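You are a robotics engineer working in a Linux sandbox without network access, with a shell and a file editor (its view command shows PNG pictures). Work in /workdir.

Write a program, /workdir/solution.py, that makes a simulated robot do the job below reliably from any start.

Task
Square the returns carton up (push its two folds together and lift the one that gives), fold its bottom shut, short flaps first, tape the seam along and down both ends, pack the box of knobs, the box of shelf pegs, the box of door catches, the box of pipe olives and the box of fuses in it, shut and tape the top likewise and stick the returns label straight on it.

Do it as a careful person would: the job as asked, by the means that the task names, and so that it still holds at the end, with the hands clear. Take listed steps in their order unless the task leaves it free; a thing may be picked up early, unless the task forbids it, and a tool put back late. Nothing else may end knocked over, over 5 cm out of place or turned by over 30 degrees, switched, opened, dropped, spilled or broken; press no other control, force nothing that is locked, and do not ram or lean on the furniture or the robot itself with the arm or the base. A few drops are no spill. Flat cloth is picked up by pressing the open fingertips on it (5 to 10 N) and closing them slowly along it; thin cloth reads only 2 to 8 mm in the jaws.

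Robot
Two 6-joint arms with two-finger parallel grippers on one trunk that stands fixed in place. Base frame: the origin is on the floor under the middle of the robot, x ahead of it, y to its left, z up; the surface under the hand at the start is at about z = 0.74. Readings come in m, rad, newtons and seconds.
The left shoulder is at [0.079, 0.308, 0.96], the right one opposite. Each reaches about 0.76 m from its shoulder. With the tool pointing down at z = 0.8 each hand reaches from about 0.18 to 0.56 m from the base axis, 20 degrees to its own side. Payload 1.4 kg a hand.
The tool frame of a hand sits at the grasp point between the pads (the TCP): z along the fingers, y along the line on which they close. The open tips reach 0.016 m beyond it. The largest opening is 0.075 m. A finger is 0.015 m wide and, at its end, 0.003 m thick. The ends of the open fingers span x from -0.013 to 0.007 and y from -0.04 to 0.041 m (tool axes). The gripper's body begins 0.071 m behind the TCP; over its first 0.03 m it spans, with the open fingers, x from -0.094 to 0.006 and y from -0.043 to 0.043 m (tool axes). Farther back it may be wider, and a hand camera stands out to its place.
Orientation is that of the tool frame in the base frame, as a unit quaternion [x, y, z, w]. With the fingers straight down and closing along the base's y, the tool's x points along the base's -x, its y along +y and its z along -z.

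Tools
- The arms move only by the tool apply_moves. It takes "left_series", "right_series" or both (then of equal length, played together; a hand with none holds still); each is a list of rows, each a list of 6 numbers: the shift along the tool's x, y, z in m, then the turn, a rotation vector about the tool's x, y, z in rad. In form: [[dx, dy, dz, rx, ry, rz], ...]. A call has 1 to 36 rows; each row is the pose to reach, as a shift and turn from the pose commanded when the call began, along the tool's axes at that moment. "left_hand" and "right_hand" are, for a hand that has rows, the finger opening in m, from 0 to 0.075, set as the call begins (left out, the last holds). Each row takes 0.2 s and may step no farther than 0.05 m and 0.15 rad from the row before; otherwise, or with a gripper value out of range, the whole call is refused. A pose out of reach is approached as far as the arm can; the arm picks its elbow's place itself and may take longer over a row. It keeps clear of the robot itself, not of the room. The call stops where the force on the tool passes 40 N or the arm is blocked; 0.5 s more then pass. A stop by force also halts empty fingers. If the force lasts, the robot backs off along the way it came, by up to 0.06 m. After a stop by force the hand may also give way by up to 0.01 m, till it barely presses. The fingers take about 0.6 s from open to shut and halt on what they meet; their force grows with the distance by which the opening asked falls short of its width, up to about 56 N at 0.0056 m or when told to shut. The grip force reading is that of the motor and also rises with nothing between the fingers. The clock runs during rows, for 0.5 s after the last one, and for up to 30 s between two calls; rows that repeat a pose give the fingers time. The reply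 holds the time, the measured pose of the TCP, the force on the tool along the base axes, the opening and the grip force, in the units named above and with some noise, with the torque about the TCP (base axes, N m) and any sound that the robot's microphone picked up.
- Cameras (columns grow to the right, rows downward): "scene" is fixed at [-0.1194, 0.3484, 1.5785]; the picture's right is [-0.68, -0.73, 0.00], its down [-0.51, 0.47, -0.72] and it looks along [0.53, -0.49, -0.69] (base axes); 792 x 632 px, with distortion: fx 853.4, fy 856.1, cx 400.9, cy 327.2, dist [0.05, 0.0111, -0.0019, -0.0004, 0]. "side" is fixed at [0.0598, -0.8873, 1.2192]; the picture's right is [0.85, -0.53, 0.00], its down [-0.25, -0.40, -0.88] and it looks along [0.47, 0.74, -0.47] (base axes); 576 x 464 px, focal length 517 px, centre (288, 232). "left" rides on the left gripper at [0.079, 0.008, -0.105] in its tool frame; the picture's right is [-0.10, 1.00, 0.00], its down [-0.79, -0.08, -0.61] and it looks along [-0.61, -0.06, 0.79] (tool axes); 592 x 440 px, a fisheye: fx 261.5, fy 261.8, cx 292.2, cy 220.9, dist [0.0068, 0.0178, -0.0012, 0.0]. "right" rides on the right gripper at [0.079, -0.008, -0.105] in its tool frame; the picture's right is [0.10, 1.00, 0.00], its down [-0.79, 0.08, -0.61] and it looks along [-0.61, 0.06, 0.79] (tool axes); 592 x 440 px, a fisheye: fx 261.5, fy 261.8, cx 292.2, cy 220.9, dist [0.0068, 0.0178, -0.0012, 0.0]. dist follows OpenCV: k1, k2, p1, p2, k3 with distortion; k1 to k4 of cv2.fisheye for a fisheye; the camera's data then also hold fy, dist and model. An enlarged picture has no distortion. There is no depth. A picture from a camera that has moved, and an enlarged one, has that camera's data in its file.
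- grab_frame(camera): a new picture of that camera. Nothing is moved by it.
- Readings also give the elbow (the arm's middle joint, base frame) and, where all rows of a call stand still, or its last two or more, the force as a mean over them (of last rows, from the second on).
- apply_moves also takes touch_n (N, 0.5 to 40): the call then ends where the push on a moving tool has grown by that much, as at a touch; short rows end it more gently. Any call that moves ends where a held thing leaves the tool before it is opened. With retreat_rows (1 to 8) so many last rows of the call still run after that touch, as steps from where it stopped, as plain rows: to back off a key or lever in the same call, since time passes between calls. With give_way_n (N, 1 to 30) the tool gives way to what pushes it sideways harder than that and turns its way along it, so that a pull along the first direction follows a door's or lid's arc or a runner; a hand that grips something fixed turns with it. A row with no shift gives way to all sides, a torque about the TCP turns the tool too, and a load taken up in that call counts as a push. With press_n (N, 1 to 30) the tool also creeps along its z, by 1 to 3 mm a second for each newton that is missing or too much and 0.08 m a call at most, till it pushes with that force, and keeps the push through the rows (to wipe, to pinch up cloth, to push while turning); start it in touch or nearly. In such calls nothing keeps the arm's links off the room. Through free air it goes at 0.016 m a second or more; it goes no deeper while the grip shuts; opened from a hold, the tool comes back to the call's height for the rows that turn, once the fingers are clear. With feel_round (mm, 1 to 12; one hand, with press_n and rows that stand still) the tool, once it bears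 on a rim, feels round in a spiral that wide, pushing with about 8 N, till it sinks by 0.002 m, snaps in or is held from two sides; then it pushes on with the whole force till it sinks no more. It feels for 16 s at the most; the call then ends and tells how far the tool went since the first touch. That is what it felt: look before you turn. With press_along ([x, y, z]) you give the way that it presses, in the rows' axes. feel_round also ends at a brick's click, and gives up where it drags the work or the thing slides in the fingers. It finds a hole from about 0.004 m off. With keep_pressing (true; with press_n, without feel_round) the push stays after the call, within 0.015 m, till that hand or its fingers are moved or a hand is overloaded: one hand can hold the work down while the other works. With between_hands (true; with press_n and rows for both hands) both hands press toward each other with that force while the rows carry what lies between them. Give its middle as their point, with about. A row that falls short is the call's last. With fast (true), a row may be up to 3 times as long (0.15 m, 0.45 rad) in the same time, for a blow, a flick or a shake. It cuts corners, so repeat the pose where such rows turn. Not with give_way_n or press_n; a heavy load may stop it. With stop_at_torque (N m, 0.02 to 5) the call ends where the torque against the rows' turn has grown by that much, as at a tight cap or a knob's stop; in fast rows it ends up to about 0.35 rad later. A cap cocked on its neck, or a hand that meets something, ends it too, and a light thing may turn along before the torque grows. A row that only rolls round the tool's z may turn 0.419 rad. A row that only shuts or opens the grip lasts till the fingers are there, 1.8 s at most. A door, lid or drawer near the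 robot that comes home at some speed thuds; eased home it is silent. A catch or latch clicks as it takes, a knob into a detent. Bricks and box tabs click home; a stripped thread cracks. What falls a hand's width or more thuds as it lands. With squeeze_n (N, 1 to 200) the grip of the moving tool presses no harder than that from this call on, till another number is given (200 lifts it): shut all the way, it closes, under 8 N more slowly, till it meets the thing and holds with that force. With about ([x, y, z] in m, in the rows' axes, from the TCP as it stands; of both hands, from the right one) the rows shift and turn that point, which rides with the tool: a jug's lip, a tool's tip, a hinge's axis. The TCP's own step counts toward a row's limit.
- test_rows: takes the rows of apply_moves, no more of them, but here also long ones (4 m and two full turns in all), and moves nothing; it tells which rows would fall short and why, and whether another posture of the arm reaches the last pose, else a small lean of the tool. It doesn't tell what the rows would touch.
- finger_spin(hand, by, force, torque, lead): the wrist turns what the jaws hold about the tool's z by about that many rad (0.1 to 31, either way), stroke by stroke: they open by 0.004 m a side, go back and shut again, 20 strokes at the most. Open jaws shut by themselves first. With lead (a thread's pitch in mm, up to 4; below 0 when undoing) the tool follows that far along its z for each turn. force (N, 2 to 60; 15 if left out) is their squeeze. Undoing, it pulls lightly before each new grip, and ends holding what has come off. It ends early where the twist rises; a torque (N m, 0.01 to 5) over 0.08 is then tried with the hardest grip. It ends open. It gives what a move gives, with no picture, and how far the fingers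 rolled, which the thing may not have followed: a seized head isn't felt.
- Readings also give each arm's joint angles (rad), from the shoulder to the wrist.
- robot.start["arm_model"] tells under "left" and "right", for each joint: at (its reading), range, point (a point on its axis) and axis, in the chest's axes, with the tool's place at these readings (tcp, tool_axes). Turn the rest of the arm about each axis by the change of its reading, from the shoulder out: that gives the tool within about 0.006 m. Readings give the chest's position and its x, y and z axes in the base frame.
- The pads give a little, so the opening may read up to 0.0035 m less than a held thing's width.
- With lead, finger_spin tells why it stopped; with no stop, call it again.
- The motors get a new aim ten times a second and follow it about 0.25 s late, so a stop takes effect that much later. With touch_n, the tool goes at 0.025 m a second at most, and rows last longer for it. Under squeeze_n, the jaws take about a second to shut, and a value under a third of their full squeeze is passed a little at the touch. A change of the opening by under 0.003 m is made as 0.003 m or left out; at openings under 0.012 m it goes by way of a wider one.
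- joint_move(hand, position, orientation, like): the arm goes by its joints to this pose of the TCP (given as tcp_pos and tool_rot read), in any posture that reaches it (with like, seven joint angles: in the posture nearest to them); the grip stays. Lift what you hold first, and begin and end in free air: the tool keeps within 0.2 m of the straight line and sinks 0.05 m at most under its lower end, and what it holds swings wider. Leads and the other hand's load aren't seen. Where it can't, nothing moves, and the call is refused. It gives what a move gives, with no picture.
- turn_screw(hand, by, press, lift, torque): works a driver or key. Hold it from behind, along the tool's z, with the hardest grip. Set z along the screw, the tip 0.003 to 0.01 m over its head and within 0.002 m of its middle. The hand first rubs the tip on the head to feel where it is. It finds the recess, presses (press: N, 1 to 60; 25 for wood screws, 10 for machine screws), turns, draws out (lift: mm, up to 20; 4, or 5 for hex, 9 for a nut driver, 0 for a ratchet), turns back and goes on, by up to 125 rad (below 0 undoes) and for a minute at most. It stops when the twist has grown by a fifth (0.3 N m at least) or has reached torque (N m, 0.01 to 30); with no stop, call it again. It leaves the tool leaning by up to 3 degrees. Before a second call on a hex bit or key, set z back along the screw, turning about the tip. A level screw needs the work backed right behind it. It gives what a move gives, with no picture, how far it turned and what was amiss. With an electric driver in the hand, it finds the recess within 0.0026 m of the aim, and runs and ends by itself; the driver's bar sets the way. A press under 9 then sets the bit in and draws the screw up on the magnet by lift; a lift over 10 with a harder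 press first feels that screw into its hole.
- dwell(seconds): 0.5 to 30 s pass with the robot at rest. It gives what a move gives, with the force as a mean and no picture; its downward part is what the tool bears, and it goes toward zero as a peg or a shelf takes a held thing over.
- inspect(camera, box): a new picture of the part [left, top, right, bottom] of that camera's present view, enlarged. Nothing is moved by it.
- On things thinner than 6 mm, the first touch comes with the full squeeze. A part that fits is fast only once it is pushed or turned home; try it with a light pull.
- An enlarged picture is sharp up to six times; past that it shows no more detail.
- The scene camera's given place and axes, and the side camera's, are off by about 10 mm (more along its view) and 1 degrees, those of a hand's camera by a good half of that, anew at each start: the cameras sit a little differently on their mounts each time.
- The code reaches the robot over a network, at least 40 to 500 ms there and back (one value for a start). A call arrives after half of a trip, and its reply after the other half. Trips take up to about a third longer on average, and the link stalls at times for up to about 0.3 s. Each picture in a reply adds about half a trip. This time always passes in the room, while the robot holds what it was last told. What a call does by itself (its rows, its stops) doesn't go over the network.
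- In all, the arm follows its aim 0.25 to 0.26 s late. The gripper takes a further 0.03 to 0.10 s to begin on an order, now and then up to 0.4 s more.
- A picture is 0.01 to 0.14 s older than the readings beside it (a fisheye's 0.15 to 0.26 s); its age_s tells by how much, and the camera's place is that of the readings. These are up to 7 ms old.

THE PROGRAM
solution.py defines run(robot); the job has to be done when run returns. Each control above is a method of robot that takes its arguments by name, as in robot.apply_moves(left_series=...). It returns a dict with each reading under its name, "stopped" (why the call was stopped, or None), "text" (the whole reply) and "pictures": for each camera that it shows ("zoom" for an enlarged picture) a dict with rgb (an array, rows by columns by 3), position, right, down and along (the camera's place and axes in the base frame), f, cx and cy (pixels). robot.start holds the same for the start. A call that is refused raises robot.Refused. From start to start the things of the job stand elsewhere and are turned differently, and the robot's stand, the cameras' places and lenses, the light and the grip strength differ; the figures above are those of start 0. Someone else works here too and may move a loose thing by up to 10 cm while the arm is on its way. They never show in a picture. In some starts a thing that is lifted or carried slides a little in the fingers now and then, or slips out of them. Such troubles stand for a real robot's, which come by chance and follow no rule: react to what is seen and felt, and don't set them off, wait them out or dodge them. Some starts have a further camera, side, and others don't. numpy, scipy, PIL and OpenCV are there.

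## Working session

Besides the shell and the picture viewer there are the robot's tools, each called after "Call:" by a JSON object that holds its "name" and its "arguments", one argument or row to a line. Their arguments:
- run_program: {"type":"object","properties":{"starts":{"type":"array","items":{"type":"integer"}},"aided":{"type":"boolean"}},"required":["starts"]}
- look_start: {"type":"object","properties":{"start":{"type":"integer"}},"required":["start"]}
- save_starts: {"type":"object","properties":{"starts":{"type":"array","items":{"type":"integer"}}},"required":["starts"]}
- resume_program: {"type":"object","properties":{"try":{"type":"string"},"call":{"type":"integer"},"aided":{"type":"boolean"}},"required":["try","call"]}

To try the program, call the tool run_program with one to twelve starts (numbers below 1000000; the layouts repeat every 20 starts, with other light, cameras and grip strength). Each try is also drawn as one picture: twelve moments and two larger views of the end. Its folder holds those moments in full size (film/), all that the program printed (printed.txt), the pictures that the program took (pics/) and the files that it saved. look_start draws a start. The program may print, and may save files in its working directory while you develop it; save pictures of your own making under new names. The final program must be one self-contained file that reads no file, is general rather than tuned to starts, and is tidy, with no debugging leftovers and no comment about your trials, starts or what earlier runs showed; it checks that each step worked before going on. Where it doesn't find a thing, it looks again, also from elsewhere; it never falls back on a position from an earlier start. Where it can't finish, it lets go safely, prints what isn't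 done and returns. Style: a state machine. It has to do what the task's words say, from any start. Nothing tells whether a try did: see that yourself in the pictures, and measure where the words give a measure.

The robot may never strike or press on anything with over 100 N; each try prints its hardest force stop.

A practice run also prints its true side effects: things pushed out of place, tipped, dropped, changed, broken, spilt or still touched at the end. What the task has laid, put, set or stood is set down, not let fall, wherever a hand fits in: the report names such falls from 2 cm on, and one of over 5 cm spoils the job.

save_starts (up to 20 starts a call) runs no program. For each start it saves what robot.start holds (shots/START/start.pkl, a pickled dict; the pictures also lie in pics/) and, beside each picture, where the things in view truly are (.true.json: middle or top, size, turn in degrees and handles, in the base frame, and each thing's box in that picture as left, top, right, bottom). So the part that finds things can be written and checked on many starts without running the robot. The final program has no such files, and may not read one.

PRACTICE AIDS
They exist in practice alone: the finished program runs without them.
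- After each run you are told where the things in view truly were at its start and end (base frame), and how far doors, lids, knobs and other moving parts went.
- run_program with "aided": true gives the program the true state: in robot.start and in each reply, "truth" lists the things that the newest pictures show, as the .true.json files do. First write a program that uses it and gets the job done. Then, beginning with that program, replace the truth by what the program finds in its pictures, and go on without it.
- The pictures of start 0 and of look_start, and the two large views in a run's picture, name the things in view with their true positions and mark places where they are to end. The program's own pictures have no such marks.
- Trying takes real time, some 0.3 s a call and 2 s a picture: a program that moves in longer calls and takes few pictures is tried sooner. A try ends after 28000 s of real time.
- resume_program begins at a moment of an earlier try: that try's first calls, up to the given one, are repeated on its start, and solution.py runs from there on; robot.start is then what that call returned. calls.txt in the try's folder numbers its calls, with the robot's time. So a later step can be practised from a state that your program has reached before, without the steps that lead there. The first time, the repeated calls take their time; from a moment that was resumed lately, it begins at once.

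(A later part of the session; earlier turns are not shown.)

Call:
{"name": "run_program", "arguments": {
  "starts": [223,224,245,228,250,231,254,238,237,226,247,233],
  "aided": true
}}

```text
start 223: the program crashed; ended at 1 s after 1 calls; force stops 0; side effects: none; picture: runs/066_start223/film.png
truly, at the start (base frame, m): returns carton middle [0.408, -0.199, 0.742], turned -70.0 degrees; box of knobs middle [0.345, 0.019, 0.758], turned 7.0 degrees; returns carton inside top [0.367, -0.214, 0.828], turned -70.0 degrees; box of shelf pegs middle [0.455, 0.074, 0.755], turned 13.0 degrees; box of door catches middle [0.402, 0.175, 0.757], turned -140.0 degrees; box of pipe olives middle [0.479, 0.0, 0.756], turned 5.0 degrees; box of fuses middle [0.591, -0.034, 0.754], turned -157.0 degrees; returns label middle [0.589, 0.101, 0.815], turned -53.0 degrees; returns carton left bottom flap middle [0.312, -0.197, 0.749], turned to 0.0 degrees (shut 90.0, open 0.0); returns carton front bottom flap middle [0.32, -0.231, 0.742], turned to 0.0 degrees (shut 90.0, open 0.0); returns carton left wall middle [0.396, -0.166, 0.749], turned to 2.0 degrees (shut 90.0, open 0.0); returns carton back bottom flap middle [0.379, -0.391, 0.752], turned to 0.0 degrees (shut 90.0, open 0.0); returns carton back wall middle [0.467, -0.358, 0.752], turned to 178.0 degrees (shut 90.0, open 0.0); returns carton left top flap middle [0.481, -0.135, 0.749], turned to 0.0 degrees (shut 90.0, open 0.0); returns carton right bottom flap middle [0.395, -0.422, 0.745], turned to -0.0 degrees (shut 90.0, open 0.0); returns carton front top flap middle [0.497, -0.166, 0.742], turned to 0.0 degrees (shut 90.0, open 0.0)
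truly, at the end (base frame, m): returns carton middle [0.408, -0.199, 0.742], turned -70.0 degrees; box of knobs middle [0.345, 0.019, 0.758], turned 7.0 degrees; returns carton inside top [0.367, -0.214, 0.828], turned -70.0 degrees; box of shelf pegs middle [0.455, 0.074, 0.755], turned 13.0 degrees; box of door catches middle [0.402, 0.175, 0.757], turned -140.0 degrees; box of pipe olives middle [0.479, 0.0, 0.756], turned 5.0 degrees; box of fuses middle [0.591, -0.034, 0.754], turned -157.0 degrees; returns label middle [0.589, 0.101, 0.815], turned -53.0 degrees; returns carton left bottom flap middle [0.312, -0.197, 0.749], turned to 0.0 degrees (shut 90.0, open 0.0); returns carton front bottom flap middle [0.32, -0.231, 0.742], turned to 0.0 degrees (shut 90.0, open 0.0); returns carton left wall middle [0.396, -0.166, 0.749], turned to 2.0 degrees (shut 90.0, open 0.0); returns carton back bottom flap middle [0.379, -0.391, 0.752], turned to 0.0 degrees (shut 90.0, open 0.0); returns carton back wall middle [0.467, -0.358, 0.752], turned to 178.0 degrees (shut 90.0, open 0.0); returns carton left top flap middle [0.481, -0.135, 0.749], turned to 0.0 degrees (shut 90.0, open 0.0); returns carton right bottom flap middle [0.395, -0.422, 0.745], turned to -0.0 degrees (shut 90.0, open 0.0); returns carton front top flap middle [0.497, -0.166, 0.742], turned to 0.0 degrees (shut 90.0, open 0.0)
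truly, parts that move: returns carton left bottom flap turns from 90 (shut) to 0 (open) degrees: 0 at the start, 0 to 0 on the way, 0 at the end; returns carton front bottom flap turns from 90 (shut) to 0 (open) degrees: 0 at the start, 0 to 0 on the way, 0 at the end; returns carton left wall turns from 90 (shut) to 0 (open) degrees: 2 at the start, 2 to 2 on the way, 2 at the end; returns carton back bottom flap turns from 90 (shut) to 0 (open) degrees: 0 at the start, 0 to 0 on the way, 0 at the end; returns carton back wall turns from 90 (shut) to 0 (open) degrees: 178 at the start, 178 to 178 on the way, 178 at the end; returns carton left top flap turns from 90 (shut) to 0 (open) degrees: 0 at the start, 0 to 0 on the way, 0 at the end; returns carton right bottom flap turns from 90 (shut) to 0 (open) degrees: -0 at the start, -0 to -0 on the way, -0 at the end; returns carton front top flap turns from 90 (shut) to 0 (open) degrees: 0 at the start, 0 to 0 on the way, 0 at the end
Traceback (most recent call last):
  File "solution.py", line 3446, in run
    try: (EXPERIMENT or Job.run)(job)
         ~~~~~~~~~~~~~~~~~~~~~~~^^^^^
  File "solution.py", line 3268, in run
    self.state = self.fall_back() if troubled else self.steps()[self.state]() or State(self.state + 1)
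                                                   ~~~~~~~~~~~~~~~~~~~~~~~~^^
  File "solution.py", line 1832, in survey
    views += self.calibrate()
             ~~~~~~~~~~~~~~^^
  File "solution.py", line 1877, in calibrate
    goals[hand] = self.vantage(hand, target, other, (0.27, 0.35, 0.43), lambda Q, T: (
                  ~~~~~~~~~~~~^^^^^^^^^^^^^^^^^^^^^^^^^^^^^^^^^^^^^^^^^^^^^^^^^^^^^^^^
  File "solution.py", line 1570, in vantage
    room = self.rate(hand, poses, arm.width, solid=solid, held=arm.held, other=(other[0], other[1] + 0.012))
                                                                                ~~~~~^^^
TypeError: 'NoneType' object is not subscriptable

start 224: the program crashed; ended at 0 s after 1 calls; force stops 0; side effects: none; picture: runs/066_start224/film.png
truly, at the start (base frame, m): returns carton middle [0.368, -0.28, 0.742], turned -73.0 degrees; box of knobs middle [0.381, -0.052, 0.758], turned -13.0 degrees; returns carton inside top [0.326, -0.292, 0.828], turned -73.0 degrees; box of shelf pegs middle [0.601, 0.164, 0.755], turned -20.0 degrees; box of door catches middle [0.299, 0.156, 0.757], turned 100.0 degrees; box of pipe olives middle [0.398, 0.032, 0.756], turned 162.0 degrees; box of fuses middle [0.561, -0.117, 0.754], turned -141.0 degrees; returns label middle [0.53, 0.055, 0.815], turned -90.0 degrees; returns carton left bottom flap middle [0.272, -0.272, 0.749], turned to 0.0 degrees (shut 90.0, open 0.0); returns carton left wall middle [0.358, -0.246, 0.749], turned to 2.0 degrees (shut 90.0, open 0.0); returns carton front bottom flap middle [0.278, -0.306, 0.742], turned to 0.0 degrees (shut 90.0, open 0.0); returns carton left top flap middle [0.444, -0.22, 0.749], turned to 0.0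 degrees (shut 90.0, open 0.0); returns carton front top flap middle [0.458, -0.253, 0.742], turned to 0.0 degrees (shut 90.0, open 0.0); returns carton back bottom flap middle [0.327, -0.469, 0.752], turned to 0.0 degrees (shut 90.0, open 0.0); returns carton back wall middle [0.417, -0.442, 0.752], turned to 178.0 degrees (shut 90.0, open 0.0); returns carton right bottom flap middle [0.341, -0.502, 0.745], turned to -0.0 degrees (shut 90.0, open 0.0)
truly, at the end (base frame, m): returns carton middle [0.368, -0.28, 0.742], turned -73.0 degrees; box of knobs middle [0.381, -0.052, 0.758], turned -13.0 degrees; returns carton inside top [0.326, -0.292, 0.828], turned -73.0 degrees; box of shelf pegs middle [0.601, 0.164, 0.755], turned -20.0 degrees; box of door catches middle [0.299, 0.156, 0.757], turned 100.0 degrees; box of pipe olives middle [0.398, 0.032, 0.756], turned 162.0 degrees; box of fuses middle [0.561, -0.117, 0.754], turned -141.0 degrees; returns label middle [0.53, 0.055, 0.815], turned -90.0 degrees; returns carton left bottom flap middle [0.272, -0.272, 0.749], turned to 0.0 degrees (shut 90.0, open 0.0); returns carton left wall middle [0.358, -0.246, 0.749], turned to 2.0 degrees (shut 90.0, open 0.0); returns carton front bottom flap middle [0.278, -0.306, 0.742], turned to 0.0 degrees (shut 90.0, open 0.0); returns carton left top flap middle [0.444, -0.22, 0.749], turned to 0.0 degrees (shut 90.0, open 0.0); returns carton front top flap middle [0.458, -0.253, 0.742], turned to 0.0 degrees (shut 90.0, open 0.0); returns carton back bottom flap middle [0.327, -0.469, 0.752], turned to 0.0 degrees (shut 90.0, open 0.0); returns carton back wall middle [0.417, -0.442, 0.752], turned to 178.0 degrees (shut 90.0, open 0.0); returns carton right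 bottom flap middle [0.341, -0.502, 0.745], turned to -0.0 degrees (shut 90.0, open 0.0)
truly, parts that move: returns carton left bottom flap turns from 90 (shut) to 0 (open) degrees: 0 at the start, 0 to 0 on the way, 0 at the end; returns carton left wall turns from 90 (shut) to 0 (open) degrees: 2 at the start, 2 to 2 on the way, 2 at the end; returns carton front bottom flap turns from 90 (shut) to 0 (open) degrees: 0 at the start, 0 to 0 on the way, 0 at the end; returns carton left top flap turns from 90 (shut) to 0 (open) degrees: 0 at the start, 0 to 0 on the way, 0 at the end; returns carton front top flap turns from 90 (shut) to 0 (open) degrees: 0 at the start, 0 to 0 on the way, 0 at the end; returns carton back bottom flap turns from 90 (shut) to 0 (open) degrees: 0 at the start, 0 to 0 on the way, 0 at the end; returns carton back wall turns from 90 (shut) to 0 (open) degrees: 178 at the start, 178 to 178 on the way, 178 at the end; returns carton right bottom flap turns from 90 (shut) to 0 (open) degrees: -0 at the start, -0 to -0 on the way, -0 at the end
Traceback (most recent call last):
  File "solution.py", line 3446, in run
    try: (EXPERIMENT or Job.run)(job)
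         ~~~~~~~~~~~~~~~~~~~~~~~^^^^^
  File "solution.py", line 3268, in run
    self.state = self.fall_back() if troubled else self.steps()[self.state]() or State(self.state + 1)
                                                   ~~~~~~~~~~~~~~~~~~~~~~~~^^
  File "solution.py", line 1832, in survey
    views += self.calibrate()
             ~~~~~~~~~~~~~~^^
  File "solution.py", line 1877, in calibrate
    goals[hand] = self.vantage(hand, target, other, (0.27, 0.35, 0.43), lambda Q, T: (
                  ~~~~~~~~~~~~^^^^^^^^^^^^^^^^^^^^^^^^^^^^^^^^^^^^^^^^^^^^^^^^^^^^^^^^
  File "solution.py", line 1570, in vantage
    room = self.rate(hand, poses, arm.width, solid=solid, held=arm.held, other=(other[0], other[1] + 0.012))
                                                                                ~~~~~^^^
TypeError: 'NoneType' object is not subscriptable

start 245: the program crashed; ended at 0 s after 1 calls; force stops 0; side effects: none; picture: runs/066_start245/film.png
truly, at the start (base frame, m): returns carton middle [0.425, -0.195, 0.742], turned -90.0 degrees; box of knobs middle [0.269, 0.078, 0.758], turned -95.0 degrees; returns carton inside top [0.38, -0.195, 0.828], turned -90.0 degrees; box of shelf pegs middle [0.381, 0.075, 0.755], turned -163.0 degrees; box of door catches middle [0.388, 0.18, 0.757], turned 10.0 degrees; box of pipe olives middle [0.635, -0.014, 0.756], turned 130.0 degrees; box of fuses middle [0.55, -0.007, 0.754], turned 2.0 degrees; returns label middle [0.53, 0.105, 0.815], turned -90.0 degrees; returns carton left bottom flap middle [0.335, -0.16, 0.749], turned to 0.0 degrees (shut 90.0, open 0.0); returns carton front bottom flap middle [0.331, -0.195, 0.742], turned to 0.0 degrees (shut 90.0, open 0.0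); returns carton left wall middle [0.425, -0.16, 0.749], turned to 2.0 degrees (shut 90.0, open 0.0); returns carton back bottom flap middle [0.331, -0.365, 0.752], turned to 0.0 degrees (shut 90.0, open 0.0); returns carton right bottom flap middle [0.335, -0.4, 0.745], turned to -0.0 degrees (shut 90.0, open 0.0); returns carton back wall middle [0.425, -0.365, 0.752], turned to 178.0 degrees (shut 90.0, open 0.0); returns carton left top flap middle [0.515, -0.16, 0.749], turned to 0.0 degrees (shut 90.0, open 0.0); returns carton front top flap middle [0.519, -0.195, 0.742], turned to 0.0 degrees (shut 90.0, open 0.0)
truly, at the end (base frame, m): returns carton middle [0.425, -0.195, 0.742], turned -90.0 degrees; box of knobs middle [0.269, 0.078, 0.758], turned -95.0 degrees; returns carton inside top [0.38, -0.195, 0.828], turned -90.0 degrees; box of shelf pegs middle [0.381, 0.075, 0.755], turned -163.0 degrees; box of door catches middle [0.388, 0.18, 0.757], turned 10.0 degrees; box of pipe olives middle [0.635, -0.014, 0.756], turned 130.0 degrees; box of fuses middle [0.55, -0.007, 0.754], turned 2.0 degrees; returns label middle [0.53, 0.105, 0.815], turned -90.0 degrees; returns carton left bottom flap middle [0.335, -0.16, 0.749], turned to 0.0 degrees (shut 90.0, open 0.0); returns carton front bottom flap middle [0.331, -0.195, 0.742], turned to 0.0 degrees (shut 90.0, open 0.0); returns carton left wall middle [0.425, -0.16, 0.749], turned to 2.0 degrees (shut 90.0, open 0.0); returns carton back bottom flap middle [0.331, -0.365, 0.752], turned to 0.0 degrees (shut 90.0, open 0.0); returns carton right bottom flap middle [0.335, -0.4, 0.745], turned to -0.0 degrees (shut 90.0, open 0.0); returns carton back wall middle [0.425, -0.365, 0.752], turned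 to 178.0 degrees (shut 90.0, open 0.0); returns carton left top flap middle [0.515, -0.16, 0.749], turned to 0.0 degrees (shut 90.0, open 0.0); returns carton front top flap middle [0.519, -0.195, 0.742], turned to 0.0 degrees (shut 90.0, open 0.0)
truly, parts that move: returns carton left bottom flap turns from 90 (shut) to 0 (open) degrees: 0 at the start, 0 to 0 on the way, 0 at the end; returns carton front bottom flap turns from 90 (shut) to 0 (open) degrees: 0 at the start, 0 to 0 on the way, 0 at the end; returns carton left wall turns from 90 (shut) to 0 (open) degrees: 2 at the start, 2 to 2 on the way, 2 at the end; returns carton back bottom flap turns from 90 (shut) to 0 (open) degrees: 0 at the start, 0 to 0 on the way, 0 at the end; returns carton right bottom flap turns from 90 (shut) to 0 (open) degrees: -0 at the start, -0 to -0 on the way, -0 at the end; returns carton back wall turns from 90 (shut) to 0 (open) degrees: 178 at the start, 178 to 178 on the way, 178 at the end; returns carton left top flap turns from 90 (shut) to 0 (open) degrees: 0 at the start, 0 to 0 on the way, 0 at the end; returns carton front top flap turns from 90 (shut) to 0 (open) degrees: 0 at the start, 0 to 0 on the way, 0 at the end
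Traceback (most recent call last):
  File "solution.py", line 3446, in run
    try: (EXPERIMENT or Job.run)(job)
         ~~~~~~~~~~~~~~~~~~~~~~~^^^^^
  File "solution.py", line 3268, in run
    self.state = self.fall_back() if troubled else self.steps()[self.state]() or State(self.state + 1)
                                                   ~~~~~~~~~~~~~~~~~~~~~~~~^^
  File "solution.py", line 1832, in survey
    views += self.calibrate()
             ~~~~~~~~~~~~~~^^
  File "solution.py", line 1877, in calibrate
    goals[hand] = self.vantage(hand, target, other, (0.27, 0.35, 0.43), lambda Q, T: (
                  ~~~~~~~~~~~~^^^^^^^^^^^^^^^^^^^^^^^^^^^^^^^^^^^^^^^^^^^^^^^^^^^^^^^^
  File "solution.py", line 1570, in vantage
    room = self.rate(hand, poses, arm.width, solid=solid, held=arm.held, other=(other[0], other[1] + 0.012))
                                                                                ~~~~~^^^
TypeError: 'NoneType' object is not subscriptable

start 228: the program crashed; ended at 1 s after 1 calls; force stops 0; side effects: none; picture: runs/066_start228/film.png
truly, at the start (base frame, m): returns carton middle [0.531, -0.146, 0.742], turned -89.0 degrees; box of knobs middle [0.345, -0.139, 0.758], turned -49.0 degrees; returns carton inside top [0.486, -0.146, 0.828], turned -89.0 degrees; box of shelf pegs middle [0.346, 0.013, 0.755], turned -14.0 degrees; box of door catches middle [0.372, 0.133, 0.757], turned 95.0 degrees; box of pipe olives middle [0.453, 0.036, 0.756], turned -56.0 degrees; box of fuses middle [0.475, 0.164, 0.754], turned 127.0 degrees; returns label middle [0.621, 0.092, 0.815], turned -123.0 degrees; returns carton front bottom flap middle [0.437, -0.147, 0.742], turned to 0.0 degrees (shut 90.0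, open 0.0); returns carton left bottom flap middle [0.441, -0.112, 0.749], turned to 0.0 degrees (shut 90.0, open 0.0); returns carton back bottom flap middle [0.439, -0.317, 0.752], turned to 0.0 degrees (shut 90.0, open 0.0); returns carton right bottom flap middle [0.443, -0.352, 0.745], turned to -0.0 degrees (shut 90.0, open 0.0); returns carton left wall middle [0.531, -0.111, 0.749], turned to 2.0 degrees (shut 90.0, open 0.0); returns carton back wall middle [0.533, -0.316, 0.752], turned to 178.0 degrees (shut 90.0, open 0.0); returns carton right wall middle [0.533, -0.351, 0.745], turned to 2.0 degrees (shut 90.0, open 0.0); returns carton left top flap middle [0.621, -0.11, 0.749], turned to 0.0 degrees (shut 90.0, open 0.0)
truly, at the end (base frame, m): returns carton middle [0.531, -0.146, 0.742], turned -89.0 degrees; box of knobs middle [0.345, -0.139, 0.758], turned -49.0 degrees; returns carton inside top [0.486, -0.146, 0.828], turned -89.0 degrees; box of shelf pegs middle [0.346, 0.013, 0.755], turned -14.0 degrees; box of door catches middle [0.372, 0.133, 0.757], turned 95.0 degrees; box of pipe olives middle [0.453, 0.036, 0.756], turned -56.0 degrees; box of fuses middle [0.475, 0.164, 0.754], turned 127.0 degrees; returns label middle [0.621, 0.092, 0.815], turned -123.0 degrees; returns carton front bottom flap middle [0.437, -0.147, 0.742], turned to 0.0 degrees (shut 90.0, open 0.0); returns carton left bottom flap middle [0.441, -0.112, 0.749], turned to 0.0 degrees (shut 90.0, open 0.0); returns carton back bottom flap middle [0.439, -0.317, 0.752], turned to 0.0 degrees (shut 90.0, open 0.0); returns carton right bottom flap middle [0.443, -0.352, 0.745], turned to -0.0 degrees (shut 90.0, open 0.0); returns carton left wall middle [0.531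, -0.111, 0.749], turned to 2.0 degrees (shut 90.0, open 0.0); returns carton back wall middle [0.533, -0.316, 0.752], turned to 178.0 degrees (shut 90.0, open 0.0); returns carton right wall middle [0.533, -0.351, 0.745], turned to 2.0 degrees (shut 90.0, open 0.0); returns carton left top flap middle [0.621, -0.11, 0.749], turned to 0.0 degrees (shut 90.0, open 0.0)
truly, parts that move: returns carton front bottom flap turns from 90 (shut) to 0 (open) degrees: 0 at the start, 0 to 0 on the way, 0 at the end; returns carton left bottom flap turns from 90 (shut) to 0 (open) degrees: 0 at the start, 0 to 0 on the way, 0 at the end; returns carton back bottom flap turns from 90 (shut) to 0 (open) degrees: 0 at the start, 0 to 0 on the way, 0 at the end; returns carton right bottom flap turns from 90 (shut) to 0 (open) degrees: -0 at the start, -0 to -0 on the way, -0 at the end; returns carton left wall turns from 90 (shut) to 0 (open) degrees: 2 at the start, 2 to 2 on the way, 2 at the end; returns carton back wall turns from 90 (shut) to 0 (open) degrees: 178 at the start, 178 to 178 on the way, 178 at the end; returns carton right wall turns from 90 (shut) to 0 (open) degrees: 2 at the start, 2 to 2 on the way, 2 at the end; returns carton left top flap turns from 90 (shut) to 0 (open) degrees: 0 at the start, 0 to 0 on the way, 0 at the end
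Traceback (most recent call last):
  File "solution.py", line 3446, in run
    try: (EXPERIMENT or Job.run)(job)
         ~~~~~~~~~~~~~~~~~~~~~~~^^^^^
  File "solution.py", line 3268, in run
    self.state = self.fall_back() if troubled else self.steps()[self.state]() or State(self.state + 1)
                                                   ~~~~~~~~~~~~~~~~~~~~~~~~^^
  File "solution.py", line 1832, in survey
    views += self.calibrate()
             ~~~~~~~~~~~~~~^^
  File "solution.py", line 1877, in calibrate
    goals[hand] = self.vantage(hand, target, other, (0.27, 0.35, 0.43), lambda Q, T: (
                  ~~~~~~~~~~~~^^^^^^^^^^^^^^^^^^^^^^^^^^^^^^^^^^^^^^^^^^^^^^^^^^^^^^^^
  File "solution.py", line 1570, in vantage
    room = self.rate(hand, poses, arm.width, solid=solid, held=arm.held, other=(other[0], other[1] + 0.012))
                                                                                ~~~~~^^^
TypeError: 'NoneType' object is not subscriptable

start 250: the program crashed; ended at 0 s after 1 calls; force stops 0; side effects: none; picture: runs/066_start250/film.png
truly, at the start (base frame, m): returns carton middle [0.425, -0.195, 0.742], turned -90.0 degrees; box of knobs middle [0.285, 0.142, 0.758], turned -66.0 degrees; returns carton inside top [0.38, -0.195, 0.828], turned -90.0 degrees; box of shelf pegs middle [0.41, 0.079, 0.755], turned -4.0 degrees; box of door catches middle [0.398, 0.206, 0.757], turned 108.0 degrees; box of pipe olives middle [0.445, -0.005, 0.756], turned -5.0 degrees; box of fuses middle [0.608, -0.047, 0.754], turned 23.0 degrees; returns label middle [0.53, 0.105, 0.815], turned -90.0 degrees; returns carton front bottom flap middle [0.331, -0.195, 0.742], turned to 0.0 degrees (shut 90.0, open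 0.0); returns carton left bottom flap middle [0.335, -0.16, 0.749], turned to 0.0 degrees (shut 90.0, open 0.0); returns carton left wall middle [0.425, -0.16, 0.749], turned to 2.0 degrees (shut 90.0, open 0.0); returns carton back bottom flap middle [0.331, -0.365, 0.752], turned to 0.0 degrees (shut 90.0, open 0.0); returns carton back wall middle [0.425, -0.365, 0.752], turned to 178.0 degrees (shut 90.0, open 0.0); returns carton right bottom flap middle [0.335, -0.4, 0.745], turned to -0.0 degrees (shut 90.0, open 0.0); returns carton right wall middle [0.425, -0.4, 0.745], turned to 2.0 degrees (shut 90.0, open 0.0); returns carton left top flap middle [0.515, -0.16, 0.749], turned to 0.0 degrees (shut 90.0, open 0.0)
truly, at the end (base frame, m): returns carton middle [0.425, -0.195, 0.742], turned -90.0 degrees; box of knobs middle [0.285, 0.142, 0.758], turned -66.0 degrees; returns carton inside top [0.38, -0.195, 0.828], turned -90.0 degrees; box of shelf pegs middle [0.41, 0.079, 0.755], turned -4.0 degrees; box of door catches middle [0.398, 0.206, 0.757], turned 108.0 degrees; box of pipe olives middle [0.445, -0.005, 0.756], turned -5.0 degrees; box of fuses middle [0.608, -0.047, 0.754], turned 23.0 degrees; returns label middle [0.53, 0.105, 0.815], turned -90.0 degrees; returns carton front bottom flap middle [0.331, -0.195, 0.742], turned to 0.0 degrees (shut 90.0, open 0.0); returns carton left bottom flap middle [0.335, -0.16, 0.749], turned to 0.0 degrees (shut 90.0, open 0.0); returns carton left wall middle [0.425, -0.16, 0.749], turned to 2.0 degrees (shut 90.0, open 0.0); returns carton back bottom flap middle [0.331, -0.365, 0.752], turned to 0.0 degrees (shut 90.0, open 0.0); returns carton back wall middle [0.425, -0.365, 0.752], turned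 to 178.0 degrees (shut 90.0, open 0.0); returns carton right bottom flap middle [0.335, -0.4, 0.745], turned to -0.0 degrees (shut 90.0, open 0.0); returns carton right wall middle [0.425, -0.4, 0.745], turned to 2.0 degrees (shut 90.0, open 0.0); returns carton left top flap middle [0.515, -0.16, 0.749], turned to 0.0 degrees (shut 90.0, open 0.0)
truly, parts that move: returns carton front bottom flap turns from 90 (shut) to 0 (open) degrees: 0 at the start, 0 to 0 on the way, 0 at the end; returns carton left bottom flap turns from 90 (shut) to 0 (open) degrees: 0 at the start, 0 to 0 on the way, 0 at the end; returns carton left wall turns from 90 (shut) to 0 (open) degrees: 2 at the start, 2 to 2 on the way, 2 at the end; returns carton back bottom flap turns from 90 (shut) to 0 (open) degrees: 0 at the start, 0 to 0 on the way, 0 at the end; returns carton back wall turns from 90 (shut) to 0 (open) degrees: 178 at the start, 178 to 178 on the way, 178 at the end; returns carton right bottom flap turns from 90 (shut) to 0 (open) degrees: -0 at the start, -0 to -0 on the way, -0 at the end; returns carton right wall turns from 90 (shut) to 0 (open) degrees: 2 at the start, 2 to 2 on the way, 2 at the end; returns carton left top flap turns from 90 (shut) to 0 (open) degrees: 0 at the start, 0 to 0 on the way, 0 at the end
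Traceback (most recent call last):
  File "solution.py", line 3446, in run
    try: (EXPERIMENT or Job.run)(job)
         ~~~~~~~~~~~~~~~~~~~~~~~^^^^^
  File "solution.py", line 3268, in run
    self.state = self.fall_back() if troubled else self.steps()[self.state]() or State(self.state + 1)
                                                   ~~~~~~~~~~~~~~~~~~~~~~~~^^
  File "solution.py", line 1832, in survey
    views += self.calibrate()
             ~~~~~~~~~~~~~~^^
  File "solution.py", line 1877, in calibrate
    goals[hand] = self.vantage(hand, target, other, (0.27, 0.35, 0.43), lambda Q, T: (
                  ~~~~~~~~~~~~^^^^^^^^^^^^^^^^^^^^^^^^^^^^^^^^^^^^^^^^^^^^^^^^^^^^^^^^
  File "solution.py", line 1570, in vantage
    room = self.rate(hand, poses, arm.width, solid=solid, held=arm.held, other=(other[0], other[1] + 0.012))
                                                                                ~~~~~^^^
TypeError: 'NoneType' object is not subscriptable

start 231: the program crashed; ended at 0 s after 1 calls; force stops 0; side effects: none; picture: runs/066_start231/film.png
truly, at the start (base frame, m): returns carton middle [0.412, -0.087, 0.742], turned -71.0 degrees; box of knobs middle [0.235, 0.152, 0.758], turned 3.0 degrees; returns carton inside top [0.37, -0.102, 0.828], turned -71.0 degrees; box of shelf pegs middle [0.405, 0.196, 0.755], turned 133.0 degrees; box of door catches middle [0.383, 0.318, 0.757], turned -26.0 degrees; box of pipe olives middle [0.606, 0.094, 0.756], turned -140.0 degrees; box of fuses middle [0.359, 0.104, 0.754], turned -20.0 degrees; returns label middle [0.521, 0.219, 0.815], turned -95.0 degrees; returns carton left bottom flap middle [0.316, -0.084, 0.749], turned to 0.0 degrees (shut 90.0, open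 0.0); label feeder middle [0.547, 0.217, 0.777], turned -95.0 degrees; returns carton front bottom flap middle [0.324, -0.118, 0.742], turned to 0.0 degrees (shut 90.0, open 0.0); returns carton left wall middle [0.401, -0.054, 0.749], turned to 2.0 degrees (shut 90.0, open 0.0); returns carton left top flap middle [0.486, -0.025, 0.749], turned to 0.0 degrees (shut 90.0, open 0.0); returns carton back bottom flap middle [0.379, -0.279, 0.752], turned to 0.0 degrees (shut 90.0, open 0.0); returns carton front top flap middle [0.501, -0.057, 0.742], turned to 0.0 degrees (shut 90.0, open 0.0); returns carton right bottom flap middle [0.394, -0.311, 0.745], turned to -0.0 degrees (shut 90.0, open 0.0)
truly, at the end (base frame, m): returns carton middle [0.412, -0.087, 0.742], turned -71.0 degrees; box of knobs middle [0.235, 0.152, 0.758], turned 3.0 degrees; returns carton inside top [0.37, -0.102, 0.828], turned -71.0 degrees; box of shelf pegs middle [0.405, 0.196, 0.755], turned 133.0 degrees; box of door catches middle [0.383, 0.318, 0.757], turned -26.0 degrees; box of pipe olives middle [0.606, 0.094, 0.756], turned -140.0 degrees; box of fuses middle [0.359, 0.104, 0.754], turned -20.0 degrees; returns label middle [0.521, 0.219, 0.815], turned -95.0 degrees; returns carton left bottom flap middle [0.316, -0.084, 0.749], turned to 0.0 degrees (shut 90.0, open 0.0); label feeder middle [0.547, 0.217, 0.777], turned -95.0 degrees; returns carton front bottom flap middle [0.324, -0.118, 0.742], turned to 0.0 degrees (shut 90.0, open 0.0); returns carton left wall middle [0.401, -0.054, 0.749], turned to 2.0 degrees (shut 90.0, open 0.0); returns carton left top flap middle [0.486, -0.025, 0.749], turned to 0.0 degrees (shut 90.0, open 0.0); returns carton back bottom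 flap middle [0.379, -0.279, 0.752], turned to 0.0 degrees (shut 90.0, open 0.0); returns carton front top flap middle [0.501, -0.057, 0.742], turned to 0.0 degrees (shut 90.0, open 0.0); returns carton right bottom flap middle [0.394, -0.311, 0.745], turned to -0.0 degrees (shut 90.0, open 0.0)
truly, parts that move: returns carton left bottom flap turns from 90 (shut) to 0 (open) degrees: 0 at the start, 0 to 0 on the way, 0 at the end; returns carton front bottom flap turns from 90 (shut) to 0 (open) degrees: 0 at the start, 0 to 0 on the way, 0 at the end; returns carton left wall turns from 90 (shut) to 0 (open) degrees: 2 at the start, 2 to 2 on the way, 2 at the end; returns carton left top flap turns from 90 (shut) to 0 (open) degrees: 0 at the start, 0 to 0 on the way, 0 at the end; returns carton back bottom flap turns from 90 (shut) to 0 (open) degrees: 0 at the start, 0 to 0 on the way, 0 at the end; returns carton front top flap turns from 90 (shut) to 0 (open) degrees: 0 at the start, 0 to 0 on the way, 0 at the end; returns carton right bottom flap turns from 90 (shut) to 0 (open) degrees: -0 at the start, -0 to -0 on the way, -0 at the end
Traceback (most recent call last):
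  File "solution.py", line 3446, in run
    try: (EXPERIMENT or Job.run)(job)
         ~~~~~~~~~~~~~~~~~~~~~~~^^^^^
  File "solution.py", line 3268, in run
    self.state = self.fall_back() if troubled else self.steps()[self.state]() or State(self.state + 1)
                                                   ~~~~~~~~~~~~~~~~~~~~~~~~^^
  File "solution.py", line 1832, in survey
    views += self.calibrate()
             ~~~~~~~~~~~~~~^^
  File "solution.py", line 1877, in calibrate
    goals[hand] = self.vantage(hand, target, other, (0.27, 0.35, 0.43), lambda Q, T: (
                  ~~~~~~~~~~~~^^^^^^^^^^^^^^^^^^^^^^^^^^^^^^^^^^^^^^^^^^^^^^^^^^^^^^^^
  File "solution.py", line 1570, in vantage
    room = self.rate(hand, poses, arm.width, solid=solid, held=arm.held, other=(other[0], other[1] + 0.012))
                                                                                ~~~~~^^^
TypeError: 'NoneType' object is not subscriptable

start 254: the program crashed; ended at 1 s after 1 calls; force stops 0; side effects: none; picture: runs/066_start254/film.png
truly, at the start (base frame, m): returns carton middle [0.525, -0.245, 0.742], turned -90.0 degrees; box of knobs middle [0.392, -0.064, 0.758], turned 102.0 degrees; returns carton inside top [0.48, -0.245, 0.828], turned -90.0 degrees; box of shelf pegs middle [0.48, 0.031, 0.755], turned -96.0 degrees; box of door catches middle [0.405, 0.15, 0.757], turned -128.0 degrees; box of pipe olives middle [0.543, 0.146, 0.756], turned -153.0 degrees; box of fuses middle [0.723, -0.115, 0.754], turned 86.0 degrees; returns label middle [0.63, 0.055, 0.815], turned -90.0 degrees; returns carton left bottom flap middle [0.435, -0.21, 0.749], turned to 0.0 degrees (shut 90.0, open 0.0); returns carton front bottom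 flap middle [0.431, -0.245, 0.742], turned to 0.0 degrees (shut 90.0, open 0.0); returns carton left wall middle [0.525, -0.21, 0.749], turned to 2.0 degrees (shut 90.0, open 0.0); returns carton back bottom flap middle [0.431, -0.415, 0.752], turned to 0.0 degrees (shut 90.0, open 0.0); returns carton right bottom flap middle [0.435, -0.45, 0.745], turned to -0.0 degrees (shut 90.0, open 0.0); returns carton back wall middle [0.525, -0.415, 0.752], turned to 178.0 degrees (shut 90.0, open 0.0); returns carton left top flap middle [0.615, -0.21, 0.749], turned to 0.0 degrees (shut 90.0, open 0.0); returns carton front top flap middle [0.619, -0.245, 0.742], turned to 0.0 degrees (shut 90.0, open 0.0)
truly, at the end (base frame, m): returns carton middle [0.525, -0.245, 0.742], turned -90.0 degrees; box of knobs middle [0.392, -0.064, 0.758], turned 102.0 degrees; returns carton inside top [0.48, -0.245, 0.828], turned -90.0 degrees; box of shelf pegs middle [0.48, 0.031, 0.755], turned -96.0 degrees; box of door catches middle [0.405, 0.15, 0.757], turned -128.0 degrees; box of pipe olives middle [0.543, 0.146, 0.756], turned -153.0 degrees; box of fuses middle [0.723, -0.115, 0.754], turned 86.0 degrees; returns label middle [0.63, 0.055, 0.815], turned -90.0 degrees; returns carton left bottom flap middle [0.435, -0.21, 0.749], turned to 0.0 degrees (shut 90.0, open 0.0); returns carton front bottom flap middle [0.431, -0.245, 0.742], turned to 0.0 degrees (shut 90.0, open 0.0); returns carton left wall middle [0.525, -0.21, 0.749], turned to 2.0 degrees (shut 90.0, open 0.0); returns carton back bottom flap middle [0.431, -0.415, 0.752], turned to 0.0 degrees (shut 90.0, open 0.0); returns carton right bottom flap middle [0.435, -0.45, 0.745], turned to -0.0 degrees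 (shut 90.0, open 0.0); returns carton back wall middle [0.525, -0.415, 0.752], turned to 178.0 degrees (shut 90.0, open 0.0); returns carton left top flap middle [0.615, -0.21, 0.749], turned to 0.0 degrees (shut 90.0, open 0.0); returns carton front top flap middle [0.619, -0.245, 0.742], turned to 0.0 degrees (shut 90.0, open 0.0)
truly, parts that move: returns carton left bottom flap turns from 90 (shut) to 0 (open) degrees: 0 at the start, 0 to 0 on the way, 0 at the end; returns carton front bottom flap turns from 90 (shut) to 0 (open) degrees: 0 at the start, 0 to 0 on the way, 0 at the end; returns carton left wall turns from 90 (shut) to 0 (open) degrees: 2 at the start, 2 to 2 on the way, 2 at the end; returns carton back bottom flap turns from 90 (shut) to 0 (open) degrees: 0 at the start, 0 to 0 on the way, 0 at the end; returns carton right bottom flap turns from 90 (shut) to 0 (open) degrees: -0 at the start, -0 to -0 on the way, -0 at the end; returns carton back wall turns from 90 (shut) to 0 (open) degrees: 178 at the start, 178 to 178 on the way, 178 at the end; returns carton left top flap turns from 90 (shut) to 0 (open) degrees: 0 at the start, 0 to 0 on the way, 0 at the end; returns carton front top flap turns from 90 (shut) to 0 (open) degrees: 0 at the start, 0 to 0 on the way, 0 at the end
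Traceback (most recent call last):
  File "solution.py", line 3446, in run
    try: (EXPERIMENT or Job.run)(job)
         ~~~~~~~~~~~~~~~~~~~~~~~^^^^^
  File "solution.py", line 3268, in run
    self.state = self.fall_back() if troubled else self.steps()[self.state]() or State(self.state + 1)
                                                   ~~~~~~~~~~~~~~~~~~~~~~~~^^
  File "solution.py", line 1832, in survey
    views += self.calibrate()
             ~~~~~~~~~~~~~~^^
  File "solution.py", line 1877, in calibrate
    goals[hand] = self.vantage(hand, target, other, (0.27, 0.35, 0.43), lambda Q, T: (
                  ~~~~~~~~~~~~^^^^^^^^^^^^^^^^^^^^^^^^^^^^^^^^^^^^^^^^^^^^^^^^^^^^^^^^
  File "solution.py", line 1570, in vantage
    room = self.rate(hand, poses, arm.width, solid=solid, held=arm.held, other=(other[0], other[1] + 0.012))
                                                                                ~~~~~^^^
TypeError: 'NoneType' object is not subscriptable

start 238: the program crashed; ended at 0 s after 1 calls; force stops 0; side effects: none; picture: runs/066_start238/film.png
truly, at the start (base frame, m): returns carton middle [0.525, -0.195, 0.742], turned -90.0 degrees; box of knobs middle [0.425, 0.224, 0.758], turned 18.0 degrees; returns carton inside top [0.48, -0.195, 0.828], turned -90.0 degrees; box of shelf pegs middle [0.53, 0.147, 0.755], turned -121.0 degrees; box of door catches middle [0.398, 0.058, 0.757], turned -54.0 degrees; box of pipe olives middle [0.5, -0.017, 0.756], turned 0.0 degrees; box of fuses middle [0.66, -0.037, 0.754], turned 147.0 degrees; returns label middle [0.63, 0.105, 0.815], turned -90.0 degrees; returns carton front bottom flap middle [0.431, -0.195, 0.742], turned to 0.0 degrees (shut 90.0, open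 0.0); returns carton left bottom flap middle [0.435, -0.16, 0.749], turned to 0.0 degrees (shut 90.0, open 0.0); returns carton back bottom flap middle [0.431, -0.365, 0.752], turned to 0.0 degrees (shut 90.0, open 0.0); returns carton right bottom flap middle [0.435, -0.4, 0.745], turned to -0.0 degrees (shut 90.0, open 0.0); returns carton left wall middle [0.525, -0.16, 0.749], turned to 2.0 degrees (shut 90.0, open 0.0); returns carton back wall middle [0.525, -0.365, 0.752], turned to 178.0 degrees (shut 90.0, open 0.0); returns carton right wall middle [0.525, -0.4, 0.745], turned to 2.0 degrees (shut 90.0, open 0.0); returns carton left top flap middle [0.615, -0.16, 0.749], turned to 0.0 degrees (shut 90.0, open 0.0)
truly, at the end (base frame, m): returns carton middle [0.525, -0.195, 0.742], turned -90.0 degrees; box of knobs middle [0.425, 0.224, 0.758], turned 18.0 degrees; returns carton inside top [0.48, -0.195, 0.828], turned -90.0 degrees; box of shelf pegs middle [0.53, 0.147, 0.755], turned -121.0 degrees; box of door catches middle [0.398, 0.058, 0.757], turned -54.0 degrees; box of pipe olives middle [0.5, -0.017, 0.756], turned 0.0 degrees; box of fuses middle [0.66, -0.037, 0.754], turned 147.0 degrees; returns label middle [0.63, 0.105, 0.815], turned -90.0 degrees; returns carton front bottom flap middle [0.431, -0.195, 0.742], turned to 0.0 degrees (shut 90.0, open 0.0); returns carton left bottom flap middle [0.435, -0.16, 0.749], turned to 0.0 degrees (shut 90.0, open 0.0); returns carton back bottom flap middle [0.431, -0.365, 0.752], turned to 0.0 degrees (shut 90.0, open 0.0); returns carton right bottom flap middle [0.435, -0.4, 0.745], turned to -0.0 degrees (shut 90.0, open 0.0); returns carton left wall middle [0.525, -0.16, 0.749],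 turned to 2.0 degrees (shut 90.0, open 0.0); returns carton back wall middle [0.525, -0.365, 0.752], turned to 178.0 degrees (shut 90.0, open 0.0); returns carton right wall middle [0.525, -0.4, 0.745], turned to 2.0 degrees (shut 90.0, open 0.0); returns carton left top flap middle [0.615, -0.16, 0.749], turned to 0.0 degrees (shut 90.0, open 0.0)
truly, parts that move: returns carton front bottom flap turns from 90 (shut) to 0 (open) degrees: 0 at the start, 0 to 0 on the way, 0 at the end; returns carton left bottom flap turns from 90 (shut) to 0 (open) degrees: 0 at the start, 0 to 0 on the way, 0 at the end; returns carton back bottom flap turns from 90 (shut) to 0 (open) degrees: 0 at the start, 0 to 0 on the way, 0 at the end; returns carton right bottom flap turns from 90 (shut) to 0 (open) degrees: -0 at the start, -0 to -0 on the way, -0 at the end; returns carton left wall turns from 90 (shut) to 0 (open) degrees: 2 at the start, 2 to 2 on the way, 2 at the end; returns carton back wall turns from 90 (shut) to 0 (open) degrees: 178 at the start, 178 to 178 on the way, 178 at the end; returns carton right wall turns from 90 (shut) to 0 (open) degrees: 2 at the start, 2 to 2 on the way, 2 at the end; returns carton left top flap turns from 90 (shut) to 0 (open) degrees: 0 at the start, 0 to 0 on the way, 0 at the end
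Traceback (most recent call last):
  File "solution.py", line 3446, in run
    try: (EXPERIMENT or Job.run)(job)
         ~~~~~~~~~~~~~~~~~~~~~~~^^^^^
  File "solution.py", line 3268, in run
    self.state = self.fall_back() if troubled else self.steps()[self.state]() or State(self.state + 1)
                                                   ~~~~~~~~~~~~~~~~~~~~~~~~^^
  File "solution.py", line 1832, in survey
    views += self.calibrate()
             ~~~~~~~~~~~~~~^^
  File "solution.py", line 1877, in calibrate
    goals[hand] = self.vantage(hand, target, other, (0.27, 0.35, 0.43), lambda Q, T: (
                  ~~~~~~~~~~~~^^^^^^^^^^^^^^^^^^^^^^^^^^^^^^^^^^^^^^^^^^^^^^^^^^^^^^^^
  File "solution.py", line 1570, in vantage
    room = self.rate(hand, poses, arm.width, solid=solid, held=arm.held, other=(other[0], other[1] + 0.012))
                                                                                ~~~~~^^^
TypeError: 'NoneType' object is not subscriptable

start 237: the program crashed; ended at 1 s after 1 calls; force stops 0; side effects: none; picture: runs/066_start237/film.png
truly, at the start (base frame, m): returns carton middle [0.447, -0.21, 0.742], turned -112.0 degrees; box of knobs middle [0.358, -0.005, 0.758], turned 20.0 degrees; returns carton inside top [0.405, -0.193, 0.828], turned -112.0 degrees; box of shelf pegs middle [0.379, 0.255, 0.755], turned 99.0 degrees; box of door catches middle [0.392, 0.149, 0.757], turned 47.0 degrees; box of pipe olives middle [0.539, 0.011, 0.756], turned -6.0 degrees; box of fuses middle [0.666, 0.023, 0.754], turned -21.0 degrees; returns label middle [0.53, 0.148, 0.815], turned -66.0 degrees; returns carton front bottom flap middle [0.36, -0.175, 0.742], turned to 0.0 degrees (shut 90.0, open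 0.0); returns carton left bottom flap middle [0.377, -0.144, 0.749], turned to 0.0 degrees (shut 90.0, open 0.0); returns carton back bottom flap middle [0.295, -0.332, 0.752], turned to 0.0 degrees (shut 90.0, open 0.0); returns carton left wall middle [0.46, -0.178, 0.749], turned to 2.0 degrees (shut 90.0, open 0.0); returns carton back wall middle [0.382, -0.367, 0.752], turned to 178.0 degrees (shut 90.0, open 0.0); returns carton right bottom flap middle [0.285, -0.366, 0.745], turned to -0.0 degrees (shut 90.0, open 0.0); returns carton right wall middle [0.368, -0.4, 0.745], turned to 2.0 degrees (shut 90.0, open 0.0); returns carton front top flap middle [0.533, -0.246, 0.742], turned to 0.0 degrees (shut 90.0, open 0.0)
truly, at the end (base frame, m): returns carton middle [0.447, -0.21, 0.742], turned -112.0 degrees; box of knobs middle [0.358, -0.005, 0.758], turned 20.0 degrees; returns carton inside top [0.405, -0.193, 0.828], turned -112.0 degrees; box of shelf pegs middle [0.379, 0.255, 0.755], turned 99.0 degrees; box of door catches middle [0.392, 0.149, 0.757], turned 47.0 degrees; box of pipe olives middle [0.539, 0.011, 0.756], turned -6.0 degrees; box of fuses middle [0.666, 0.023, 0.754], turned -21.0 degrees; returns label middle [0.53, 0.148, 0.815], turned -66.0 degrees; returns carton front bottom flap middle [0.36, -0.175, 0.742], turned to 0.0 degrees (shut 90.0, open 0.0); returns carton left bottom flap middle [0.377, -0.144, 0.749], turned to 0.0 degrees (shut 90.0, open 0.0); returns carton back bottom flap middle [0.295, -0.332, 0.752], turned to 0.0 degrees (shut 90.0, open 0.0); returns carton left wall middle [0.46, -0.178, 0.749], turned to 2.0 degrees (shut 90.0, open 0.0); returns carton back wall middle [0.382, -0.367, 0.752],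 turned to 178.0 degrees (shut 90.0, open 0.0); returns carton right bottom flap middle [0.285, -0.366, 0.745], turned to -0.0 degrees (shut 90.0, open 0.0); returns carton right wall middle [0.368, -0.4, 0.745], turned to 2.0 degrees (shut 90.0, open 0.0); returns carton front top flap middle [0.533, -0.246, 0.742], turned to 0.0 degrees (shut 90.0, open 0.0)
truly, parts that move: returns carton front bottom flap turns from 90 (shut) to 0 (open) degrees: 0 at the start, 0 to 0 on the way, 0 at the end; returns carton left bottom flap turns from 90 (shut) to 0 (open) degrees: 0 at the start, 0 to 0 on the way, 0 at the end; returns carton back bottom flap turns from 90 (shut) to 0 (open) degrees: 0 at the start, 0 to 0 on the way, 0 at the end; returns carton left wall turns from 90 (shut) to 0 (open) degrees: 2 at the start, 2 to 2 on the way, 2 at the end; returns carton back wall turns from 90 (shut) to 0 (open) degrees: 178 at the start, 178 to 178 on the way, 178 at the end; returns carton right bottom flap turns from 90 (shut) to 0 (open) degrees: -0 at the start, -0 to -0 on the way, -0 at the end; returns carton right wall turns from 90 (shut) to 0 (open) degrees: 2 at the start, 2 to 2 on the way, 2 at the end; returns carton front top flap turns from 90 (shut) to 0 (open) degrees: 0 at the start, 0 to 0 on the way, 0 at the end
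Traceback (most recent call last):
  File "solution.py", line 3446, in run
    try: (EXPERIMENT or Job.run)(job)
         ~~~~~~~~~~~~~~~~~~~~~~~^^^^^
  File "solution.py", line 3268, in run
    self.state = self.fall_back() if troubled else self.steps()[self.state]() or State(self.state + 1)
                                                   ~~~~~~~~~~~~~~~~~~~~~~~~^^
  File "solution.py", line 1832, in survey
    views += self.calibrate()
             ~~~~~~~~~~~~~~^^
  File "solution.py", line 1877, in calibrate
    goals[hand] = self.vantage(hand, target, other, (0.27, 0.35, 0.43), lambda Q, T: (
                  ~~~~~~~~~~~~^^^^^^^^^^^^^^^^^^^^^^^^^^^^^^^^^^^^^^^^^^^^^^^^^^^^^^^^
  File "solution.py", line 1570, in vantage
    room = self.rate(hand, poses, arm.width, solid=solid, held=arm.held, other=(other[0], other[1] + 0.012))
                                                                                ~~~~~^^^
TypeError: 'NoneType' object is not subscriptable

start 226: the program crashed; ended at 0 s after 1 calls; force stops 0; side effects: none; picture: runs/066_start226/film.png
truly, at the start (base frame, m): returns carton middle [0.461, -0.215, 0.742], turned -65.0 degrees; box of knobs middle [0.468, 0.015, 0.758], turned 83.0 degrees; returns carton inside top [0.421, -0.234, 0.828], turned -65.0 degrees; box of shelf pegs middle [0.454, 0.145, 0.755], turned 133.0 degrees; box of door catches middle [0.374, 0.012, 0.757], turned -123.0 degrees; box of pipe olives middle [0.744, -0.113, 0.756], turned 114.0 degrees; box of fuses middle [0.617, -0.077, 0.754], turned -147.0 degrees; returns label middle [0.597, 0.097, 0.815], turned -79.0 degrees; returns carton left bottom flap middle [0.365, -0.221, 0.749], turned to 0.0 degrees (shut 90.0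, open 0.0); returns carton front bottom flap middle [0.376, -0.255, 0.742], turned to 0.0 degrees (shut 90.0, open 0.0); returns carton left wall middle [0.446, -0.183, 0.749], turned to 2.0 degrees (shut 90.0, open 0.0); returns carton back bottom flap middle [0.449, -0.408, 0.752], turned to 0.0 degrees (shut 90.0, open 0.0); returns carton right bottom flap middle [0.468, -0.438, 0.745], turned to -0.0 degrees (shut 90.0, open 0.0); returns carton left top flap middle [0.527, -0.144, 0.749], turned to 0.0 degrees (shut 90.0, open 0.0); returns carton back wall middle [0.534, -0.368, 0.752], turned to 178.0 degrees (shut 90.0, open 0.0); returns carton front top flap middle [0.546, -0.174, 0.742], turned to 0.0 degrees (shut 90.0, open 0.0)
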